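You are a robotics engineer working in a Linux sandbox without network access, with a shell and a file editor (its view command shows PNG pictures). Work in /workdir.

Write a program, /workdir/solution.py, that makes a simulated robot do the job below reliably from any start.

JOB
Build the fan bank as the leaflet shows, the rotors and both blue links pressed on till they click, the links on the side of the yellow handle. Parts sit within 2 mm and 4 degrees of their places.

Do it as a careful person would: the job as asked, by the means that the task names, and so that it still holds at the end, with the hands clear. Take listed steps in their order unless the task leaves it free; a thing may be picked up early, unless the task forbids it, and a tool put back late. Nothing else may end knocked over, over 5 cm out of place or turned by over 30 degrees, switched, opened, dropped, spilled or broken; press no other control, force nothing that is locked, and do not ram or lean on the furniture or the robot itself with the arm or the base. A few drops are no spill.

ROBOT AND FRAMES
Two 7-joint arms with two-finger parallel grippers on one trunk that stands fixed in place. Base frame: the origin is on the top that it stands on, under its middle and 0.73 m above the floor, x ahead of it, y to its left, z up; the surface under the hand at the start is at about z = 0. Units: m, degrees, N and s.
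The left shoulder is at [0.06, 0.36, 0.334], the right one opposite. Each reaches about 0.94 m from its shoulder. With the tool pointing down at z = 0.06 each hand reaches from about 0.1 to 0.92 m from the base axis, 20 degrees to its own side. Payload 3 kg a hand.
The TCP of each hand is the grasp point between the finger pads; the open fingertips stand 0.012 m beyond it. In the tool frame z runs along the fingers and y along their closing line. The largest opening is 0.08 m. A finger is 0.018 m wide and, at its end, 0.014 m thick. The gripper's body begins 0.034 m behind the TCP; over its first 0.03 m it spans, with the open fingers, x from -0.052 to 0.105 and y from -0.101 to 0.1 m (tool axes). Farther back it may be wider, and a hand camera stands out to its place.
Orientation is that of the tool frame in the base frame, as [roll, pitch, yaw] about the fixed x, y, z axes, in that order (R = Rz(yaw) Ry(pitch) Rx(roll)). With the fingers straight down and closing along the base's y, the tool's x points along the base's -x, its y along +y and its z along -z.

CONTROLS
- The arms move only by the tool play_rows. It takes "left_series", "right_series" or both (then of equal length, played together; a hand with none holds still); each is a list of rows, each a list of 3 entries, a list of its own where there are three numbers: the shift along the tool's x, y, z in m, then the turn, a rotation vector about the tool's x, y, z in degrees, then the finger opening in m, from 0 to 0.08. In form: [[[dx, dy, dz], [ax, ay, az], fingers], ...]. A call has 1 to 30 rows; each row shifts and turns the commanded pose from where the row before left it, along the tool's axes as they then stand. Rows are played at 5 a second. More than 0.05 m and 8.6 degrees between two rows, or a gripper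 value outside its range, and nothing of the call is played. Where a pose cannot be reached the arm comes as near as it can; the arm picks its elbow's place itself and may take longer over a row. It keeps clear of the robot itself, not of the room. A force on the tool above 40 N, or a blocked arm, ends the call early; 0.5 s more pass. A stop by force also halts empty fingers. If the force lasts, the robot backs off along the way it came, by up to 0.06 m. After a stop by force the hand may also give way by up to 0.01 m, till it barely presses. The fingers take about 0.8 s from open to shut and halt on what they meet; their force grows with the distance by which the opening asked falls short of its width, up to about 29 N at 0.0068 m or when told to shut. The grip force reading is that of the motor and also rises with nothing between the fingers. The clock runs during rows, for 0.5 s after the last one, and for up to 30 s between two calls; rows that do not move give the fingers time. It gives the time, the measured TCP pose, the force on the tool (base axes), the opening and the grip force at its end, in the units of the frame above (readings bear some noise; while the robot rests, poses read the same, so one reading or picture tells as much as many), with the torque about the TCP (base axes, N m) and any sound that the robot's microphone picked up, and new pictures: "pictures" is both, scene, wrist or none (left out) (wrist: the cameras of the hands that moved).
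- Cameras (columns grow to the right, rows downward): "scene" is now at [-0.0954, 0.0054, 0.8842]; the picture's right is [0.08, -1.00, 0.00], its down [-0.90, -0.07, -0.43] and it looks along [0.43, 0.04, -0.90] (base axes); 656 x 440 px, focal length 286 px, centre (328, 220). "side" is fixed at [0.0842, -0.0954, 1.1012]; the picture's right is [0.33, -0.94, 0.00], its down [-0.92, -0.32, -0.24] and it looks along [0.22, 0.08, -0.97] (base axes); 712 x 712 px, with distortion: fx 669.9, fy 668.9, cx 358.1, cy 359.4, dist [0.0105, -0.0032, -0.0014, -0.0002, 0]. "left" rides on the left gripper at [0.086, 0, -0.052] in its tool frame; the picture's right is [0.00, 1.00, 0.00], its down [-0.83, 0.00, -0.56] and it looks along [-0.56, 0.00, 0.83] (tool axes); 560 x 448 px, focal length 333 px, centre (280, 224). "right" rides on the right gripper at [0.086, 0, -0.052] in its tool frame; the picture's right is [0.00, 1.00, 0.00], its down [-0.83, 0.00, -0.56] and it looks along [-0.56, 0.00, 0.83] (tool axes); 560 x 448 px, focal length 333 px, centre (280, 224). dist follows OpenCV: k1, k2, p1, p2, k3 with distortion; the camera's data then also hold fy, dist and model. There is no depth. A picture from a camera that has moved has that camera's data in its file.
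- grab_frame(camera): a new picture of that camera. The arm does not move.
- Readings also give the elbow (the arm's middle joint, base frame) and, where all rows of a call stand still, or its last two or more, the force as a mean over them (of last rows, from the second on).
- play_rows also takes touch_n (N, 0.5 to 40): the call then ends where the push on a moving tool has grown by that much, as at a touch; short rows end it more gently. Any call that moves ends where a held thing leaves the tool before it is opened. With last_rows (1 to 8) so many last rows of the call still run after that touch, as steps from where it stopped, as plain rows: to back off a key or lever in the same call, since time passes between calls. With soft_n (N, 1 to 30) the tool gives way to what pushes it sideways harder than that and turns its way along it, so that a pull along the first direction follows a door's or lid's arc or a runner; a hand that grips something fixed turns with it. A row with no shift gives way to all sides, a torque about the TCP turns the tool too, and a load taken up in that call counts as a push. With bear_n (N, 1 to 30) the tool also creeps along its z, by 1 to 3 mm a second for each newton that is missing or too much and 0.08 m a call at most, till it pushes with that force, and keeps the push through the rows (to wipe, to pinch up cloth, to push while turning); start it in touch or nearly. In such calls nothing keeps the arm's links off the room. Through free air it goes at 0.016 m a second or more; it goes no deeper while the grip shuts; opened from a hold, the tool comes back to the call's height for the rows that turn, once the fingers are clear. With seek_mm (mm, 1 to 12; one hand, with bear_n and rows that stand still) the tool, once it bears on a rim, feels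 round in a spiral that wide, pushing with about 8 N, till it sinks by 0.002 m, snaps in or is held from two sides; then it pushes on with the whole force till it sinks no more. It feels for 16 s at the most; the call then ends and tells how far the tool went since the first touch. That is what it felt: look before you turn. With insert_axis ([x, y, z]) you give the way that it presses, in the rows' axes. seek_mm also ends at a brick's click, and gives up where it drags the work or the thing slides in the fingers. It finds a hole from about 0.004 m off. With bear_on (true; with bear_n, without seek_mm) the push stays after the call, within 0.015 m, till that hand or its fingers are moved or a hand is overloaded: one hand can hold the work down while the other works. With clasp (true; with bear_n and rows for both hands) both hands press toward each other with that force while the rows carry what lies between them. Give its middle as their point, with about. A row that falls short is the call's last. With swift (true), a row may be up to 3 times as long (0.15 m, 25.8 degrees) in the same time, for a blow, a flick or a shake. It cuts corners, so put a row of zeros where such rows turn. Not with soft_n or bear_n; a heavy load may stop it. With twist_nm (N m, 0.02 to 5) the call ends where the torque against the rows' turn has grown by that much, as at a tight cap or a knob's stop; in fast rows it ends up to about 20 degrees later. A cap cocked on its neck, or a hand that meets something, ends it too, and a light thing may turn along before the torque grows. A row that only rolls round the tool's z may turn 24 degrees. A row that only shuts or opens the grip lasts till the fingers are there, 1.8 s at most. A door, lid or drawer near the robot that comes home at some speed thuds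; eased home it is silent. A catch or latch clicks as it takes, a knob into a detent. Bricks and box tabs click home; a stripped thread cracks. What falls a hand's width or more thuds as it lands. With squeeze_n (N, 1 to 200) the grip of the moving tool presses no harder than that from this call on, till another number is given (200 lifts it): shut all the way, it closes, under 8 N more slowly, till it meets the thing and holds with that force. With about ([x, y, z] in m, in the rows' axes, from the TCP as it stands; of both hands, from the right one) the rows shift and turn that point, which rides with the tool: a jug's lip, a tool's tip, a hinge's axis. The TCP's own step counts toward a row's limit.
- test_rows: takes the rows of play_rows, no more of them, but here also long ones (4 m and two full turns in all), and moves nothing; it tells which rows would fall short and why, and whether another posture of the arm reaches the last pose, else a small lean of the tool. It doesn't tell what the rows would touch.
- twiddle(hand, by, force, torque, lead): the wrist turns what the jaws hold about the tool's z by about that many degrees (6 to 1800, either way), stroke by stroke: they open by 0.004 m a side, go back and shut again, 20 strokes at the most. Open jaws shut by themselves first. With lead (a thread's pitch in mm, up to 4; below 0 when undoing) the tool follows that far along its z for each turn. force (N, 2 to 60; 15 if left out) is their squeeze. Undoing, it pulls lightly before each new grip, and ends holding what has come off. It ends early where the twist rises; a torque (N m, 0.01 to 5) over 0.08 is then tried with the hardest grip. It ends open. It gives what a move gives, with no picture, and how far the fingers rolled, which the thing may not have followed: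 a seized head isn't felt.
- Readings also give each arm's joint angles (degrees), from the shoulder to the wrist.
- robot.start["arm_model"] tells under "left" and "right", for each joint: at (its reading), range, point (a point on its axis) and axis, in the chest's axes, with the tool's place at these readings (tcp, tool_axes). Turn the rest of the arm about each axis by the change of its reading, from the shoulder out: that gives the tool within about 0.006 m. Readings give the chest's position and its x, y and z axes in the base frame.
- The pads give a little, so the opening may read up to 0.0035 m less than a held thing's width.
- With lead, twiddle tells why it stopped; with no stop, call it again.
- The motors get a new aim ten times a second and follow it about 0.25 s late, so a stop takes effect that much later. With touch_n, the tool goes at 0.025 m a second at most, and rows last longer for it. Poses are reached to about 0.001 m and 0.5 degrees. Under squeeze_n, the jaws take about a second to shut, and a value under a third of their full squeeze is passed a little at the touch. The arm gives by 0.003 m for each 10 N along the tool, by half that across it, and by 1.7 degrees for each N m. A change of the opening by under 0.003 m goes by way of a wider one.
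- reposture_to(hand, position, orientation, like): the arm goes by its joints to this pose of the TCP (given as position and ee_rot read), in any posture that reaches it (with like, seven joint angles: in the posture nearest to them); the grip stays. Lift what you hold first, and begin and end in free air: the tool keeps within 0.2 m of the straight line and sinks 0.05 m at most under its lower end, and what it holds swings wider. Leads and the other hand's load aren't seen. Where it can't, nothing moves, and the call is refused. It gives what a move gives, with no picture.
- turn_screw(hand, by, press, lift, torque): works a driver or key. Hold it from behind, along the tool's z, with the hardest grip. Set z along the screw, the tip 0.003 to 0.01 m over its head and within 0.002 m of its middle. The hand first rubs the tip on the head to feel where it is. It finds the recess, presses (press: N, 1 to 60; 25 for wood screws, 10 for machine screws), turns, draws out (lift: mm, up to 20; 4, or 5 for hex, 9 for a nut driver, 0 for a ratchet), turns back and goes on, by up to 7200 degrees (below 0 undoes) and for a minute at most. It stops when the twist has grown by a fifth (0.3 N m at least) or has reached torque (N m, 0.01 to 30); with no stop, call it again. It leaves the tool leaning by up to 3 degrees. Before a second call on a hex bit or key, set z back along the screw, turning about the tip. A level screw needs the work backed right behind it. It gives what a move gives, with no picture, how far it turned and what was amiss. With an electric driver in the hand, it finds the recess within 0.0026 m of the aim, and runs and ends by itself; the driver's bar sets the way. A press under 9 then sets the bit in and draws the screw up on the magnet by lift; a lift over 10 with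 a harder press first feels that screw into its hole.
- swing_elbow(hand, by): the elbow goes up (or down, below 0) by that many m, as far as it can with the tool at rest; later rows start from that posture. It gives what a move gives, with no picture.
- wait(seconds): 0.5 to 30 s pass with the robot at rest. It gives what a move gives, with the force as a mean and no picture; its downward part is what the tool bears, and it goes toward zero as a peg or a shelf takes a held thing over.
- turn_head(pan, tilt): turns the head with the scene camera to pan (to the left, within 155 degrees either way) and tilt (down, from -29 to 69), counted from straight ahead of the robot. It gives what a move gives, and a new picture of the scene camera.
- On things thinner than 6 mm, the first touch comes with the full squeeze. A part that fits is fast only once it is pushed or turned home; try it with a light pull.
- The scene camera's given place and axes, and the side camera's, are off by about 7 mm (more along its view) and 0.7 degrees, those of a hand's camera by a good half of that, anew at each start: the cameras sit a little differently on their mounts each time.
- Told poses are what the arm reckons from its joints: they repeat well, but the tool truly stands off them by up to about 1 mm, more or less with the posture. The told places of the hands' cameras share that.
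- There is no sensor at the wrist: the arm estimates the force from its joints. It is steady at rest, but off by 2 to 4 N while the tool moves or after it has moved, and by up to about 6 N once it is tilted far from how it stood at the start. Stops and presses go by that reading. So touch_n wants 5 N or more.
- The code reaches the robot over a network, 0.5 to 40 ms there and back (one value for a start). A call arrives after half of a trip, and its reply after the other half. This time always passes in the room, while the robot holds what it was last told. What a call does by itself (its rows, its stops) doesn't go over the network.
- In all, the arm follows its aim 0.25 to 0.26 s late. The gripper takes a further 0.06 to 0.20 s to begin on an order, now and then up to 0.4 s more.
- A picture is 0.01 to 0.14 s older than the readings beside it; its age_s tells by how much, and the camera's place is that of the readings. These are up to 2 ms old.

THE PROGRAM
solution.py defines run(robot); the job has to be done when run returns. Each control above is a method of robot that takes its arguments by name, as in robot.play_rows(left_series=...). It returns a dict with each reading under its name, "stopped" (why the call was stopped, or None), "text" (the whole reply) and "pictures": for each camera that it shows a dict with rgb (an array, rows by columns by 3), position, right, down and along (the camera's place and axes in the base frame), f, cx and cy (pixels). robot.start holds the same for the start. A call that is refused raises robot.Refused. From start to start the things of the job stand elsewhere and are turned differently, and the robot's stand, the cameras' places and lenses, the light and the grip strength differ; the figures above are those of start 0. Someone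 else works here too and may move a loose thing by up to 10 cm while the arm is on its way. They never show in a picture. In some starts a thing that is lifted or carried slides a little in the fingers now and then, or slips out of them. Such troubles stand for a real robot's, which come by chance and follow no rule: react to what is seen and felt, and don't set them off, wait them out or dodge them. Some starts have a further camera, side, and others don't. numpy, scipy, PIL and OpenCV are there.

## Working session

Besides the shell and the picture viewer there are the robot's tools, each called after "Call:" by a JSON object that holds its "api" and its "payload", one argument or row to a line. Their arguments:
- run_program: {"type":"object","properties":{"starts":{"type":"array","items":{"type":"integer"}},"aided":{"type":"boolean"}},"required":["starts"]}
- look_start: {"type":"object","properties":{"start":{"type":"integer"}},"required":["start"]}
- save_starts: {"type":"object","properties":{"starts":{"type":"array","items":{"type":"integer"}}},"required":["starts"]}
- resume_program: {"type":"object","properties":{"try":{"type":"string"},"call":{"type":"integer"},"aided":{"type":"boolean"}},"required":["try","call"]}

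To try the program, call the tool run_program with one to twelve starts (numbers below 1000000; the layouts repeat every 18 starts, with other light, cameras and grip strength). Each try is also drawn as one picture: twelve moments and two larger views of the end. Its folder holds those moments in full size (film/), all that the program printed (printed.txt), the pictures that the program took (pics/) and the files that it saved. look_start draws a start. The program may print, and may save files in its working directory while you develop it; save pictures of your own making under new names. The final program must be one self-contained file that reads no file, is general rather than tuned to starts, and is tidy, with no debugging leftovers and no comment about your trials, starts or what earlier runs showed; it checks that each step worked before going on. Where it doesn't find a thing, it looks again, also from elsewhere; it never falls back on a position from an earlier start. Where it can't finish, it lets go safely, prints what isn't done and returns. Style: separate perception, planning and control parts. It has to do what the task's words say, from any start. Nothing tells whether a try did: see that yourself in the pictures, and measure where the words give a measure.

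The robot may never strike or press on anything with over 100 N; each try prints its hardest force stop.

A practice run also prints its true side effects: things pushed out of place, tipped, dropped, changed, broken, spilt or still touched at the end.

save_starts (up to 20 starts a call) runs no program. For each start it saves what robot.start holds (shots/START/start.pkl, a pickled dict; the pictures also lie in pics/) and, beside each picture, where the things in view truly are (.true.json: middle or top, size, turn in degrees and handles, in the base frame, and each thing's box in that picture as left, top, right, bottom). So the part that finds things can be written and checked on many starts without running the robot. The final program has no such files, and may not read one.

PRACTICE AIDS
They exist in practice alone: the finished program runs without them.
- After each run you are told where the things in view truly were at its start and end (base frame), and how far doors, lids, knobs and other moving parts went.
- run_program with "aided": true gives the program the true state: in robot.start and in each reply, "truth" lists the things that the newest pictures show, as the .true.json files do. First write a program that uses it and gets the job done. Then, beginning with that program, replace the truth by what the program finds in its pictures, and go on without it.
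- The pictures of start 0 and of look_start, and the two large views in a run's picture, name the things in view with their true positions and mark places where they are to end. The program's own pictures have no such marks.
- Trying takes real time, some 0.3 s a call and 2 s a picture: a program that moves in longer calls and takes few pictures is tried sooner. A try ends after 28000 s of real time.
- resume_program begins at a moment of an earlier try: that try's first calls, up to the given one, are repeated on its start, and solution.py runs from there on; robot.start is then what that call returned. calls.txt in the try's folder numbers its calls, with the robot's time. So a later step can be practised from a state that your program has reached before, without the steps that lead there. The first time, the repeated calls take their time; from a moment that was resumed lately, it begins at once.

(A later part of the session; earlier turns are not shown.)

Call:
{"api": "run_program", "payload": {
  "starts": [0,1],
  "aided": true
}}

```text
start 0: the program ran to its end; ended at 128 s after 106 calls; force stops 0; side effects: none; picture: runs/008_start0/film.png
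truly, at the start (base frame, m): dust filter middle [0.446, -0.015, 0.032], turned -90.0 degrees; fan housing middle [0.192, 0.234, 0.023], turned 23.0 degrees; fan housing middle [0.351, 0.384, 0.027], turned -101.0 degrees; fan housing middle [0.383, 0.248, 0.027], turned -21.0 degrees; pink rotor middle [0.28, -0.24, 0.024], turned -90.0 degrees; pink rotor middle [0.28, -0.36, 0.024], turned -90.0 degrees; pink rotor middle [0.405, -0.35, 0.024], turned -90.0 degrees; blue link middle [0.442, -0.42, 0.019], turned 162.0 degrees; blue link middle [0.39, -0.203, 0.019], turned -150.0 degrees; fan leaflet middle [0.63, -0.015, 0.133], turned -90.0 degrees; teal work board middle [0.36, -0.015, 0.012], turned -90.0 degrees; fan carrier middle [0.296, -0.015, 0.024], turned -90.0 degrees
truly, at the end (base frame, m): dust filter middle [0.446, -0.015, 0.032], turned -90.0 degrees; fan housing middle [0.192, 0.234, 0.023], turned 23.0 degrees; fan housing middle [0.351, 0.384, 0.027], turned -101.0 degrees; fan housing middle [0.383, 0.248, 0.027], turned -21.0 degrees; pink rotor middle [0.28, -0.24, 0.024], turned -90.0 degrees; pink rotor middle [0.28, -0.36, 0.024], turned -90.0 degrees; pink rotor middle [0.405, -0.35, 0.024], turned -90.0 degrees; blue link middle [0.442, -0.42, 0.019], turned 162.0 degrees; blue link middle [0.39, -0.203, 0.019], turned -150.0 degrees; teal work board middle [0.36, -0.015, 0.012], turned -90.0 degrees; fan carrier middle [0.296, -0.015, 0.024], turned -90.0 degrees; fan leaflet middle [0.63, -0.015, 0.133], turned -90.0 degrees
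left cal 0 0.18 [ 39.   9.  10. 134.  21.  56.  35.]
left cal 1 0.24 [ 25.   2.  30. 152.  -2.  26. -33.]
left cal 2 0.31 [  42.    6.   12.  147.   -2.   28. -109.]
left cal 3 0.82 [   2.   14.   54.  143.  -22.   31. -181.]
left cal 4 0.56 [ 65.   4.  -5. 150.   1.  25.  59.]
right cal 0 0.2 [ 55.   6.  -8. 138.  23.  57.  31.]
right cal 1 1.21 [ -15.   13.   68.  147.  -25.   30. -181.]
right cal 2 0.4 [  25.    4.   27.  150.   -4.   27. -125.]
right cal 3 0.2 [ 39.  -1.  13. 156.   1.  25. -53.]
right cal 4 0.35 [ 21.   1.  36. 155.  -2.  24.  59.]
fan housing [0.351 0.384 0.027] right 0.92 [ 59.  71.  21.  44. -21.  68. -64.]
fan housing [0.383 0.248 0.027] right 0.39 [59. 44.  3. 91. -3. 46. 55.]
fan housing [0.192 0.234 0.023] right 0.48 [ 55.  31.  21. 120. -11.  23. -30.]
dust filter [ 0.446 -0.015  0.032] right 0.28 [ 42.  15.   3. 142.  -2.  23.  46.]
blue link [ 0.39  -0.203  0.019] right 0.23 [ 21.   3.   5. 163.  -1.  15.  -4.]
blue link [ 0.39  -0.203  0.019] right 0.19 [ 22.   3.   3. 162.  -1.  15. -35.]
pink rotor [ 0.28  -0.24   0.024] left 0.77 [ 56.  36.  14. 107. -13.  39. -42.]
blue link [ 0.442 -0.42   0.019] right 0.85 [-19.   5.   9. 158.  -3.  16. -49.]
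blue link [ 0.442 -0.42   0.019] right 0.14 [-17.   6.   7. 158.  -3.  16. -49.]

start 1: the program crashed; ended at 59 s after 48 calls; force stops 0; side effects: none; picture: runs/008_start1/film.png
truly, at the start (base frame, m): dust filter middle [0.396, -0.165, 0.032], turned -90.0 degrees; fan housing middle [0.177, 0.103, 0.027], turned 101.0 degrees; fan housing middle [0.168, 0.246, 0.027], turned -33.0 degrees; fan housing middle [0.412, 0.19, 0.027], turned 59.0 degrees; pink rotor middle [0.23, -0.39, 0.024], turned -90.0 degrees; pink rotor middle [0.23, -0.51, 0.024], turned -90.0 degrees; pink rotor middle [0.355, -0.5, 0.024], turned -90.0 degrees; blue link middle [0.143, -0.19, 0.01], turned 138.0 degrees; blue link middle [0.448, -0.376, 0.019], turned 77.0 degrees; fan leaflet middle [0.58, -0.165, 0.133], turned -90.0 degrees; teal work board middle [0.31, -0.165, 0.012], turned -90.0 degrees; fan carrier middle [0.246, -0.165, 0.024], turned -90.0 degrees
truly, at the end (base frame, m): dust filter middle [0.396, -0.165, 0.032], turned -90.0 degrees; fan housing middle [0.177, 0.103, 0.027], turned 101.0 degrees; fan housing middle [0.168, 0.246, 0.027], turned -33.0 degrees; fan housing middle [0.412, 0.19, 0.027], turned 59.0 degrees; pink rotor middle [0.23, -0.39, 0.024], turned -90.0 degrees; pink rotor middle [0.23, -0.51, 0.024], turned -90.0 degrees; pink rotor middle [0.355, -0.5, 0.024], turned -90.0 degrees; blue link middle [0.143, -0.19, 0.01], turned 138.0 degrees; blue link middle [0.448, -0.376, 0.019], turned 77.0 degrees; fan carrier middle [0.246, -0.165, 0.024], turned -90.0 degrees; teal work board middle [0.31, -0.165, 0.012], turned -90.0 degrees; fan leaflet middle [0.58, -0.165, 0.133], turned -90.0 degrees
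left cal 0 0.23 [ 45.  23.  18. 114.  18.  57.  51.]
left cal 1 0.18 [ 58.  16.  12. 131.  -6.  33.  -1.]
left cal 2 0.33 [ 56.  20.  11. 125.  -7.  36. -93.]
left cal 3 0.6 [  53.   24.   18.  120.  -11.   38. -177.]
left cal 4 0.58 [ 65.  19.   7. 127.  -4.  34.  75.]
right cal 0 0.18 [ 36. -15.  -0. 162.  17.  55.  23.]
right cal 1 1.69 [-12. -59.  82. 169.  76.  61.  91.]
right cal 2 2.18 [ -76.   53.  100.  169.  -72.   56. -105.]
Traceback (most recent call last):
  File "solution.py", line 968, in run
    if q is not None and c<3: a.travel(q); a.rest(); save('cal%d_%s'%(i,a.side),a)
                              ~~~~~~~~^^^
  File "solution.py", line 929, in travel
    self.swing(q)
    ~~~~~~~~~~^^^
  File "solution.py", line 943, in swing
    raise Trouble(f"the {self.side} arm did not get through")
<run_path>.Trouble: the right arm did not get through
```

```bash
cd /workdir && ls runs
```

```text
002_start0
003_start0
004_start0
005_start0
006_start0
007_start0
008_start0
008_start1
```

```bash
cd /workdir && cat build.sh && wc -l dev/*.py && cat dev/p1_base.py dev/p2_parts.py
```

```text
#!/bin/sh
# build.sh extra-files... : the modules, then the given dev files, into solution.py
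cd /workdir/dev
{ for f in p1_base p2_parts p3_edges p4_find p5_arm p6_plan p7_control "$@"; do cat $f.py; printf '\n\n'; done; } | sed -e :a -e '/^\n*$/{$d;N;ba' -e '}' > ../solution.py
python -m py_compile ../solution.py
   94 dev/base.py
   35 dev/e1.py
   28 dev/e2.py
   42 dev/e3.py
   44 dev/e4.py
   50 dev/e5.py
   44 dev/e6.py
   42 dev/e7.py
   21 dev/geo.py
   81 dev/kin.py
   13 dev/mont.py
  171 dev/p1_base.py
  128 dev/p2_parts.py
  182 dev/p3_edges.py
    5 dev/p4_find.py
  117 dev/p5_arm.py
  191 dev/p6_plan.py
  140 dev/p7_control.py
   15 dev/t_balls.py
   62 dev/t_cal.py
   30 dev/t_col.py
   60 dev/t_dim.py
   43 dev/t_dim2.py
   24 dev/t_dim3.py
   16 dev/t_kin.py
   12 dev/t_lay.py
   20 dev/t_mast.py
   36 dev/t_plan.py
   19 dev/tools.py
 1765 total
import itertools

import cv2
import numpy as np
from scipy import ndimage
from scipy.optimize import least_squares
from scipy.spatial import ConvexHull
from scipy.spatial.transform import Rotation

MM = 0.001
X, Y, Z = np.eye(3)


# ======================================================================================
# Geometry
# ======================================================================================

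def unit(v):
    v = np.asarray(v, float)
    return v / np.maximum(np.linalg.norm(v, axis=-1, keepdims=True), 1e-12)


def dot(a, b):
    return np.sum(a * b, -1)


def apply(R, v):
    return np.einsum("...ij,...j->...i", R, v)


def spin(axis, angle):
    """Rotation matrices about a unit axis, for one angle or an array of angles in radians."""
    x, y, z = axis
    K = np.array([[0, -z, y], [z, 0, -x], [-y, x, 0]])
    a = np.asarray(angle, float)[..., None, None]
    return np.eye(3) + np.sin(a) * K + (1 - np.cos(a)) * (K @ K)


def turn(axis, degrees):
    return spin(axis, np.radians(degrees))


def wrap(degrees, period=360.0):
    return (degrees + period / 2) % period - period / 2


def heading(v):
    return np.degrees(np.arctan2(v[1], v[0]))


def angle_between(u, v):
    return np.degrees(np.arccos(np.clip(unit(u) @ unit(v), -1, 1)))


def shortest_turn(u, v):
    """The smallest rotation that takes direction u to direction v."""
    return turn(unit(np.cross(u, v)), angle_between(u, v))


class Pose:
    """A rigid placement: position p and rotation matrix R."""

    def __init__(self, p=(0, 0, 0), R=None):
        self.p = np.array(p, float)
        self.R = np.eye(3) if R is None else np.array(R, float)

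    def __matmul__(self, other):
        return Pose(self.p + self.R @ other.p, self.R @ other.R)

    def __call__(self, points):
        return np.asarray(points, float) @ self.R.T + self.p

    def inv(self):
        return Pose(-self.R.T @ self.p, self.R.T)

    def shifted(self, by):
        return Pose(self.p + by, self.R)

    def raised(self, by):
        return self.shifted(by * Z)

    def nudged(self, step):
        """Shifted by step[:3] and turned about its own origin by the rotation vector step[3:]."""
        return Pose(self.p + step[:3], Rotation.from_rotvec(step[3:]).as_matrix() @ self.R)

    def step_to(self, other):
        return np.r_[other.p - self.p, Rotation.from_matrix(other.R @ self.R.T).as_rotvec()]

    def gap_to(self, other):
        """Distance in m and angle in degrees to another pose."""
        step = self.step_to(other)
        return np.linalg.norm(step[:3]), np.degrees(np.linalg.norm(step[3:]))

    @property
    def yaw(self):
        return heading(self.R[:, 0])

    @property
    def tilt(self):
        return angle_between(self.R[:, 2], Z)


def level(p, yaw=0.0):
    return Pose(p, turn(Z, yaw))


def corners(xs, ys, zs):
    """Corners of a box whose bounds are given in mm."""
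    return np.array(list(itertools.product(xs, ys, zs)), float) * MM


def circle(radius, z, at=(0, 0), n=24):
    """Points of a level circle whose measures are given in mm."""
    a = np.arange(n) * 2 * np.pi / n
    return np.c_[at[0] + radius * np.cos(a), at[1] + radius * np.sin(a), np.full(n, z)] * MM


def lathe(profile, at=(0, 0), n=24):
    """Vertices of an upright solid of revolution; the profile lists (radius, z) in mm."""
    return np.vstack([circle(radius, z, at, n) for radius, z in profile])


class Solid:
    """A convex body, kept as its bounding planes."""

    def __init__(self, vertices):
        self.vertices = np.asarray(vertices, float)
        planes = np.unique(ConvexHull(self.vertices).equations.round(7), axis=0)
        self.normals, self.offsets = planes[:, :3], planes[:, 3]

    def distance(self, points):
        """A lower bound of each point's distance, below zero inside."""
        return (points @ self.normals.T + self.offsets).max(-1)

    def hides(self, eye, points, margin):
        """Whether the sight line from the eye to each point passes through the body, grown by the margin."""
        start = self.normals @ eye + self.offsets - margin
        rate = (points - eye) @ self.normals.T
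        t = -start / np.where(np.abs(rate) < 1e-12, 1e-12, rate)
        enter = np.where(rate < 0, t, -np.inf).max(1)
        leave = np.where(rate >= 0, t, np.inf).min(1)
        return (enter < leave) & (enter < 1) & (leave > 0)


class Box:
    """A box with bounds in mm along the axes of a pose, grown all round by a radius in mm."""

    def __init__(self, xs, ys, zs, radius=0.0, pose=Pose()):
        self.bounds, self.radius, self.pose = (xs, ys, zs), radius, pose

    def at(self, pose):
        return Box(*self.bounds, self.radius, pose @ self.pose)

    def corners(self):
        return self.pose(corners(*self.bounds))


class Obstacles:
    """A set of boxes that tells how far points are from the nearest of them."""

    def __init__(self, boxes):
        bounds = np.array([box.bounds for box in boxes], float) * MM
        self.axes = np.concatenate([box.pose.R for box in boxes], 1)
        self.middles = np.array([box.pose.p @ box.pose.R for box in boxes]) + bounds.mean(2)
        self.halves = np.ptp(bounds, axis=2) / 2
        self.radii = np.array([box.radius for box in boxes]) * MM

    def distance(self, points):
        beyond = np.abs((points @ self.axes).reshape(*points.shape[:-1], -1, 3) - self.middles) - self.halves
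        outside = np.sqrt((np.maximum(beyond, 0) ** 2).sum(-1))
        return (outside + np.minimum(beyond.max(-1), 0) - self.radii).min(-1)
# ======================================================================================
# The kit and the bench. Measures are in mm, in each thing's own frame.
# ======================================================================================

PITCH = 94.0                     # from one fan to the next
HOLE = 41.25                     # from a fan's middle to its corner holes, along x and y
SLOTS = (-PITCH, 0.0, PITCH)
HOLES = [(x, y) for x in (-HOLE, HOLE) for y in (-HOLE, HOLE)]
PINS = [(x, slot + y) for slot in SLOTS for x, y in HOLES]

# The board's frame lies in the middle of its top, with x away from the robot.
BOARD_TOP = 14.0
BOARD = Box((-150, 150), (-410, 410), (-BOARD_TOP, 0))
RAILS = [Box((28, 150), (y - 6, y + 6), (0, 9)) for y in (-85, 85)]
STANDS = [level(np.array([105, y, 9]) * MM, 90) for y in (-195, -245)]
STAND = Box((-13, 13), (-8, 8), (-9, 0))
CARRIER_ON_BOARD = Pose(np.array([-60, 0, 5]) * MM)
LEAFLET_ON_BOARD = Pose(np.array([173, 0, -BOARD_TOP]) * MM)
TABLE = Box((-430, 390), (-620, 620), (-100, -BOARD_TOP))
WALLS = [Box((390, 900), (-2000, 2000), (-500, 2000)), Box((-2000, 2000), (-1200, -620), (-500, 2000))]

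# The leaflet's frame lies in the middle of its front foot; it stands like a tent.
LEAFLET_LEAN = 20.0
LEAFLET_HALF = 210.0
LEAFLET = [Box((0, 10), (-LEAFLET_HALF, LEAFLET_HALF), (0, 283), pose=Pose(R=turn(Y, LEAFLET_LEAN))),
           Box((60, 195), (-LEAFLET_HALF, LEAFLET_HALF), (0, 165)),
           Box((90, 135), (-LEAFLET_HALF, LEAFLET_HALF), (0, 245))]

# The carrier's frame lies on its plate in the middle of the pins, with x toward its lip.
CARRIER = [Box((-62, 54), (-152, 152), (-5, 0)), Box((39, 54), (-152, 152), (0, 15)),
           Box((-43.3, -39), (-138, 138), (0, 14.5))]

FINGER_REACH = 12.0              # of the fingertips beyond the tool's point
FINGER_HALF = 9.0


def tool_turn(yaw, lean=0.0):
    """The tool pointing down, leant about its closing line (above 0 lifts the camera) and turned about z."""
    return turn(Z, yaw) @ turn(Y, lean) @ np.diag([-1.0, 1.0, -1.0])


def grip_at(x, y, floor, yaw, lean):
    """The tool over the point x, y of a part, with the lowest edge of its fingertips at the height floor."""
    depth = FINGER_REACH * np.cos(np.radians(lean)) + FINGER_HALF * abs(np.sin(np.radians(lean)))
    return Pose(np.array([x, y, floor + depth]) * MM, tool_turn(yaw, lean))


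class Kind:
    """One kind of loose part.

    boxes is its bulk. The fingers meet it over the point grip, down to the height given third, where it is
    width wide, and come at it with that opening. grip_yaws are the tool's turns that hold it, and turns those
    about its own z that leave it the same. seats are its places on the carrier, the last entry mm of the way
    to them are guided by pins or a hub, and clicks tells whether it snaps in there.
    """

    def __init__(self, name, boxes, grip, width, opening, grip_yaws, turns, seats, entry, clicks):
        self.name, self.boxes, self.grip, self.grip_yaws, self.turns = name, boxes, grip, grip_yaws, turns
        self.width, self.opening, self.entry, self.clicks = width * MM, opening * MM, entry * MM, clicks
        self.seats = [level(np.array(seat[:3]) * MM, seat[3]) for seat in seats]

    def points(self):
        return np.vstack([box.corners() for box in self.boxes])


ALL_ROUND = tuple(range(0, 360, 30))

# Its frame lies on the plate in the middle of the holes, with x away from the handle.
FILTER = Kind("dust filter", [Box((-48, 48), (-144, 144), (-3, 0)), Box((-60, -48), (-25, 25), (-3, 15))],
              grip=(-54, 0, 2.5), width=50, opening=64, grip_yaws=(0, 180), turns=(0,),
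              seats=[(0, 0, 3, 0)], entry=14.5, clicks=False)

# Its frame lies in the middle of its top. It is held by the hub.
HOUSING = Kind("housing", [Box((-46, 46), (-46, 46), (-25, 0))],
               grip=(0, 0, -19.5), width=24, opening=37, grip_yaws=ALL_ROUND, turns=(0, 90, 180, 270),
               seats=[(0, slot, 28, 0) for slot in SLOTS], entry=11.5, clicks=False)

# Its frame lies in the middle of its label.
ROTOR = Kind("rotor", [Box((-16, 16), (-16, 16), (-20, 0))]
             + [Box((-38, 38), (-17, 17), (-20, -8), pose=level((0, 0, 0), yaw)) for yaw in range(0, 180, 45)],
             grip=(0, 0, -6.8), width=32, opening=45, grip_yaws=ALL_ROUND, turns=ALL_ROUND,
             seats=[(0, slot, 27, 0) for slot in SLOTS], entry=21, clicks=True)

# Its frame lies between the roots of its pins, with x along their row and z away from their tips.
LINK_PIN = 5.75
LINK = Kind("link", [Box((-13, 13), (-4.5, 4.5), (0, 13)), Box((-7.4, 7.4), (-1.6, 1.6), (-7, 0))],
            grip=(0, 0, 2.5), width=26, opening=37, grip_yaws=(90, 270), turns=(0, 180),
            seats=[(-HOLE, y, 28, 90) for y in (-PITCH / 2, PITCH / 2)], entry=7, clicks=True)

KINDS = (FILTER, HOUSING, ROTOR, LINK)


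class Part:
    """A part as last seen: its kind, its pose, and whether that pose was measured from near."""

    def __init__(self, kind, pose, measured=False):
        self.kind, self.pose, self.measured = kind, pose, measured

    def boxes(self):
        return [box.at(self.pose) for box in self.kind.boxes]


class Bench:
    """What is known of the bench: where its fixtures are, the loose parts and those that are fitted."""

    def __init__(self, board, leaflet):
        self.board, self.leaflet = board, leaflet
        self.carrier = board @ CARRIER_ON_BOARD
        self.loose, self.fitted = [], {}

    def seat(self, kind, index):
        return self.carrier @ kind.seats[index]

    def open_seats(self, kind):
        return [index for index in range(len(kind.seats)) if (kind, index) not in self.fitted]

    def large_things(self):
        return [box.at(self.board) for box in WALLS] + [box.at(self.leaflet) for box in LEAFLET]

    def small_things(self, but=None):
        """All that lies on the table, but for one part and any that it sits in."""
        boxes = [box.at(self.board) for box in (TABLE, BOARD, *RAILS, *(STAND.at(stand) for stand in STANDS))]
        boxes += [box.at(self.carrier) for box in CARRIER]
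        for part in self.loose + list(self.fitted.values()):
            nested = but and but.kind is not LINK and np.linalg.norm((part.pose.p - but.pose.p)[:2]) < 0.02
            if part is not but and not nested:
                boxes += part.boxes()
        return boxes
```

```bash
cd /workdir && cat dev/p3_edges.py dev/p4_find.py dev/p5_arm.py
```

```text
# ======================================================================================
# Perception: pictures, and fitting the edges of a model to them
# ======================================================================================

CHANNELS = {
    "light": (0.33, 0.34, 0.33),
    "red": (1.0, -0.7, -0.3),
    "blue": (0.0, -1.0, 1.0),
    "yellow": (0.5, 0.5, -1.0),
    "pink": (0.5, -1.0, 0.5),
    "green": (-1.0, 1.0, 0.0),
}


class View:
    """One picture with the pose of its camera and the bodies that block its sight."""

    def __init__(self, picture, camera=None, blockers=()):
        self.rgb = np.asarray(picture["rgb"])
        self.told = told_camera(picture)
        self.camera = camera or self.told
        self.focal = np.array([picture["f"], picture.get("fy", picture["f"])], float)
        self.centre = np.array([picture["cx"], picture["cy"]], float) - 0.5
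        self.dist = np.array(picture.get("dist", np.zeros(5)), float)
        self.blockers = list(blockers)
        self._channels = {}

    def channel(self, name):
        if name not in self._channels:
            mixed = self.rgb.astype(np.float32) @ np.float32(CHANNELS[name])
            self._channels[name] = cv2.GaussianBlur(mixed, (0, 0), 0.7)
        return self._channels[name]

    def project(self, points, camera=None):
        local = (camera or self.camera).inv()(points)
        depth = np.maximum(local[..., 2], 1e-3)
        x, y = local[..., 0] / depth, local[..., 1] / depth
        if self.dist.any():
            k1, k2, p1, p2, k3 = self.dist
            r2 = np.minimum(x * x + y * y, 2.0)
            gain = 1 + r2 * (k1 + r2 * (k2 + r2 * k3))
            x, y = (x * gain + 2 * p1 * x * y + p2 * (r2 + 2 * x * x),
                    y * gain + 2 * p2 * x * y + p1 * (r2 + 2 * y * y))
        return np.stack([x, y], -1) * self.focal + self.centre

    def rays(self, pixels):
        K = np.array([[self.focal[0], 0, self.centre[0]], [0, self.focal[1], self.centre[1]], [0, 0, 1]])
        flat = cv2.undistortPoints(np.asarray(pixels, float).reshape(-1, 1, 2), K, self.dist)[:, 0]
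        return unit(np.c_[flat, np.ones(len(flat))] @ self.camera.R.T)

    def on_plane(self, pixels, z):
        rays = self.rays(pixels)
        return self.camera.p + rays * ((z - self.camera.p[2]) / np.minimum(rays[:, 2:], -1e-3))

    def sees(self, points, border=3.0):
        pixels = self.project(points)
        seen = np.all((pixels > border) & (pixels < np.array(self.rgb.shape[1::-1]) - 1 - border), 1)
        for pose, solid in self.blockers:
            back = pose.inv()
            seen &= ~solid.hides(back(self.camera.p), back(points), 1.0 * MM)
        return seen

    def sample(self, channel, pixels):
        return ndimage.map_coordinates(self.channel(channel), [pixels[..., 1], pixels[..., 0]],
                                       order=1, mode="nearest")


def told_camera(picture):
    axes = np.stack([picture["right"], picture["down"], picture["along"]], 1)
    return Pose(picture["position"], Rotation.from_matrix(axes).as_matrix())


class Outline:
    """The outline of a convex cloud of model points, along which a colour channel steps.

    sign is 1 where the channel is higher inside, -1 where it is lower and 0 where either may hold.
    keep picks the stretches that can be trusted; behind lists solids of the same part that may hide it.
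    """

    def __init__(self, name, vertices, channel, sign, keep=None, behind=(), spacing=3.0):
        self.name, self.vertices, self.channel, self.sign = name, vertices, channel, sign
        self.keep, self.behind, self.spacing = keep, behind, spacing

    def trace(self, view, pose):
        """Visible points of the outline, in the part's frame, with their outward normals in the picture."""
        world = pose(self.vertices)
        if view.camera.inv()(world)[:, 2].min() < 0.005:
            return np.zeros((0, 3)), np.zeros((0, 2))
        pixels = view.project(world)
        ring = cv2.convexHull(pixels.astype(np.float32), returnPoints=False)[:, 0]
        after = np.roll(ring, -1)
        sides = pixels[after] - pixels[ring]
        ends = np.r_[0, np.cumsum(np.linalg.norm(sides, axis=1))]
        count = int(np.clip(ends[-1] / self.spacing, 12, 200))
        at = (np.arange(count) + 0.5) * ends[-1] / count
        k = np.clip(np.searchsorted(ends, at) - 1, 0, len(ring) - 1)
        share = ((at - ends[k]) / np.maximum(ends[k + 1] - ends[k], 1e-9))[:, None]
        points = self.vertices[ring[k]] * (1 - share) + self.vertices[after[k]] * share
        normals = unit(sides[k][:, ::-1] * [1, -1])
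        eye = pose.inv()(view.camera.p)
        seen = view.sees(pose(points))
        for solid in self.behind:
            seen &= ~solid.hides(eye, points, 0.5 * MM)
        if self.keep:
            seen &= self.keep(points, eye)
        return points[seen], normals[seen]


def find_steps(view, outline, pixels, normals, reach):
    """Offset along each normal to the outline's colour step within reach, and how steep that step is."""
    offsets = np.arange(-reach - 1.5, reach + 1.51, 0.5)
    lines = pixels[:, None] + normals[:, None] * offsets[:, None]
    across = normals[:, None, ::-1] * [1, -1]
    profile = sum(view.sample(outline.channel, lines + side * across) for side in (-0.7, 0, 0.7)) / 3
    slope = (profile[:, :-4] - profile[:, 4:]) / 2
    slope = slope * outline.sign if outline.sign else np.abs(slope)
    offsets = offsets[2:-2]
    inner = slope[:, 1:-1]
    peaks = np.where((inner >= slope[:, :-2]) & (inner >= slope[:, 2:]), inner, 0)
    best = (np.sqrt(np.maximum(peaks, 0)) / (1 + (offsets[1:-1] / reach) ** 2)).argmax(1)
    rows = np.arange(len(best))
    a, b, c = (slope[rows, best + i] for i in range(3))
    fine = np.clip(0.5 * (a - c) / np.minimum(a - 2 * b + c, -1e-6), -0.5, 0.5)
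    return offsets[best + 1] + 0.5 * fine, peaks[rows, best]


class Matches:
    """Points of a model's outlines, each with the place in a picture where its edge was found."""

    def __init__(self, view, outlines, pose, reach):
        self.view = view
        parts = [(np.zeros((0, 3)), np.zeros((0, 2)), np.zeros((0, 2)), np.zeros(0), np.zeros(0, "U8"))]
        for outline in outlines:
            points, normals = outline.trace(view, pose)
            if len(points):
                pixels = view.project(pose(points))
                offset, steepness = find_steps(view, outline, pixels, normals, reach)
                parts.append((points, normals, pixels + normals * offset[:, None],
                              np.clip((steepness - 1.5) / 4.0, 0, 1), np.full(len(points), outline.name)))
        self.points, self.normals, self.found, self.weights, self.names = map(np.concatenate, zip(*parts))

    def misses(self, pose, camera=None):
        return dot(self.view.project(pose(self.points), camera) - self.found, self.normals)

    def hits(self, pose, name=None):
        """For each point, or each one of the named outlines, whether its edge lies where the pose says."""
        hit = (np.abs(self.misses(pose)) < 1.0) & (self.weights > 0.1)
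        return hit if name is None else hit[self.names == name]


class Fit:
    """A part's pose as fitted to a picture, with the evidence for it."""

    def __init__(self, pose, matches):
        self.pose, self.matches = pose, matches

    def share(self, name=None, least=8):
        hits = self.matches.hits(self.pose, name)
        return hits.sum() / max(len(hits), least)


def spread(shift, height, tilt, yaw):
    """How far a guess may be off: sideways and up in mm, in tilt and yaw in degrees."""
    return np.r_[np.array([shift, shift, height]) * MM, np.radians([tilt, tilt, yaw])]


def fit_model(view, outlines, guess, doubt, reaches=(8, 5, 3, 2, 2), start=None):
    """Pull a model's outlines onto the picture's edges; doubt tells how firmly the guess holds each freedom."""
    pose = start or guess
    prior = np.diag(1 / np.asarray(doubt) ** 2)
    for reach in reaches:
        matches = Matches(view, outlines, pose, reach)
        if len(matches.points) < 6:
            break
        base = matches.misses(pose)
        J = np.stack([(matches.misses(pose.nudged(1e-5 * e)) - base) / 1e-5 for e in np.eye(6)], 1)
        drift, step = guess.step_to(pose), np.zeros(6)
        for cut in np.array([1.5, 1.0, 0.7, 0.6]) * reach:
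            trust = matches.weights * np.maximum(1 - ((base + J @ step) / cut) ** 2, 0) ** 2
            step = -np.linalg.solve(J.T @ (J * trust[:, None]) + prior, J.T @ (trust * base) + prior @ drift)
        pose = pose.nudged(step)
    return Fit(pose, Matches(view, outlines, pose, 2))
def finger_solids(opening):
    half = opening / MM / 2
    return [Solid(np.vstack([corners((-9.5, 9.5), (side * (half + 1.5), side * (half + 15)), (-7, 12)),
                             corners((-11, 11), (side * (half + 10), side * (half + 28)), (-37,))]))
            for side in (-1, 1)]
# ======================================================================================
# Planning: the arm's kinematics and shape
# ======================================================================================

def angle_about(axis, u, v):
    """The angle about the axis that takes u to v."""
    return np.arctan2(dot(np.cross(u, v), axis), dot(u, v) - dot(u, axis) * dot(v, axis))


def angles_for_dot(axis, u, v, value):
    """Both angles by which u turns about the axis till its dot product with v is value (nan if none)."""
    along = dot(u, axis) * dot(v, axis)
    a, b = dot(u, v) - along, dot(np.cross(axis, u), v)
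    with np.errstate(invalid="ignore", divide="ignore"):
        half = np.arccos((value - along) / np.hypot(a, b))
    return np.arctan2(b, a) + half, np.arctan2(b, a) - half


# Balls that cover each link: (joint at whose point it is measured, x, y, z, radius) in mm, with the arm
# upright at zero readings, x ahead and y toward the other arm.
LINK_BALLS = [
    [(1, 0, 0, -160, 66), (1, 0, -15, -100, 66), (1, 0, -25, 0, 66), (1, 0, -75, 0, 62)],
    [(1, 0, 25, 0, 66), (1, 0, 75, 0, 62), (1, 0, 25, 90, 66), (1, 0, 0, 160, 64)],
    [(2, 0, 0, -90, 64), (2, 40, 30, -45, 62), (3, 0, 60, 0, 60), (3, 0, 20, 0, 60)],
    [(3, 0, -20, 0, 60), (3, 0, -60, 0, 60), (3, -45, -30, 45, 62), (3, -82, 0, 95, 64)],
    [(4, 0, 0, -220, 64), (4, 0, 45, -170, 55), (4, 0, 80, -120, 45), (4, 0, 88, -65, 46), (4, 0, 75, 0, 58)],
    [(4, 0, 0, 0, 56), (4, -45, 0, 0, 56), (4, -88, 0, -40, 52), (4, -88, 0, 20, 54)],
    [(6, 0, 0, -30, 54), (6, 0, 62, -35, 30), (6, 0, -62, -35, 30), (6, -55, 0, -28, 18)],
]


class Chain:
    """Forward and closed-form inverse kinematics of one arm, and the balls that cover it."""

    def __init__(self, model, chest):
        self.at, self.range = np.radians(model["at"]), np.radians(model["range"])
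        self.point = chest(model["point"])
        self.axis = unit(np.array(model["axis"]) @ chest.R.T)
        self.tool = chest @ Pose(model["tcp"], Rotation.from_matrix(np.array(model["tool_axes"]).T).as_matrix())
        upright = self.frames(np.zeros((1, 7)))
        joints = [R[0] @ p + t[0] for p, (R, t) in zip(self.point, upright)]
        inward = np.array([1, -np.sign(joints[0][1]), 1]) * MM
        self.balls = [(np.array([joints[b[0]] + inward * b[1:4] for b in link]) - t[0]) @ R[0]
                      for link, (R, t) in zip(LINK_BALLS, upright)]
        self.radii = np.array([b[4] for link in LINK_BALLS for b in link]) * MM
        self.link_of = np.array([k for k, link in enumerate(LINK_BALLS) for _ in link])

    def frames(self, q):
        """For each link, the rotations and shifts that take it from the model's posture to the postures q."""
        R, t, out = np.eye(3), np.zeros(3), []
        for k in range(7):
            step = spin(self.axis[k], q[:, k] - self.at[k])
            t = t + apply(R, self.point[k] - step @ self.point[k])
            R = R @ step
            out.append((R, t))
        return out

    def tool_of(self, frames):
        R, t = frames[-1]
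        return R @ self.tool.p + t, R @ self.tool.R

    def balls_of(self, frames):
        return np.concatenate([b @ R.transpose(0, 2, 1) + t[:, None] for b, (R, t) in zip(self.balls, frames)], 1)

    def pose(self, q):
        p, R = self.tool_of(self.frames(q[None]))
        return Pose(p[0], R[0])

    def jacobian(self, frames):
        tcp, _ = self.tool_of(frames)
        axes = np.stack([R @ a for a, (R, _) in zip(self.axis, frames)], 1)
        points = np.stack([R @ p + t for p, (R, t) in zip(self.point, frames)], 1)
        return np.concatenate([np.cross(axes, tcp[:, None] - points), axes], 2).transpose(0, 2, 1)

    def track(self, q, pose):
        """Follow a nearby pose with the least motion of the joints; gives postures, their frames and misses."""
        for _ in range(3):
            frames = self.frames(q)
            p, R = self.tool_of(frames)
            error = np.c_[pose.p - p, 0.5 * np.cross(R, pose.R, axis=-2).sum(-1)]
            if np.abs(error).max() < 1e-4:
                break
            J = self.jacobian(frames)
            pull = np.linalg.solve(J @ J.transpose(0, 2, 1) + 1e-5 * np.eye(6), error[..., None])
            q = q + np.clip((J.transpose(0, 2, 1) @ pull)[..., 0], -0.4, 0.4)
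        return q, frames, np.linalg.norm(error, axis=1)

    def margins(self, q):
        """How far each joint is from its nearer end, in degrees."""
        return np.degrees(np.minimum(q - self.range[:, 0], self.range[:, 1] - q))

    def postures(self, pose, step=3.0):
        """The postures that reach the pose, for readings of the last joint that many degrees apart."""
        a, P = self.axis, self.point
        d7 = np.arange(*self.range[6], np.radians(step)) - self.at[6]
        G7 = pose.R @ self.tool.R.T
        G6 = G7 @ spin(a[6], -d7)
        wrist = pose.p + G7 @ (P[6] - self.tool.p) + G6 @ (P[5] - P[6]) - P[1]
        fore, upper = P[5] - P[3], P[1] - P[3]
        wrist_in_6 = apply(G6.transpose(0, 2, 1), wrist)
        found = []
        for d4 in angles_for_dot(a[3], fore, upper, (fore @ fore + upper @ upper - dot(wrist, wrist)) / 2):
            R4 = spin(a[3], d4)
            wrist_in_4 = apply(R4.transpose(0, 2, 1), R4 @ fore - upper)
            for d6 in angles_for_dot(a[5], wrist_in_6, a[4], wrist_in_4 @ a[4]):
                R6 = spin(a[5], d6)
                d5 = angle_about(a[4], apply(R6, wrist_in_6), wrist_in_4)
                G3 = G6 @ (R4 @ spin(a[4], d5) @ R6).transpose(0, 2, 1)
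                for d2 in angles_for_dot(a[1], a[2], a[0], G3 @ a[2] @ a[0]):
                    R2 = spin(a[1], d2)
                    d1 = angle_about(a[0], R2 @ a[2], G3 @ a[2])
                    R3 = (spin(a[0], d1) @ R2).transpose(0, 2, 1) @ G3
                    found.append(np.stack([d1, d2, angle_about(a[2], a[1], R3 @ a[1]), d4, d5, d6, d7], 1))
        middle = self.range.mean(1)
        q = wrap(np.concatenate(found) + self.at - middle, 2 * np.pi) + middle
        q = q[np.isfinite(q).all(1)]
        return q[self.margins(q).min(1) > 0]
```

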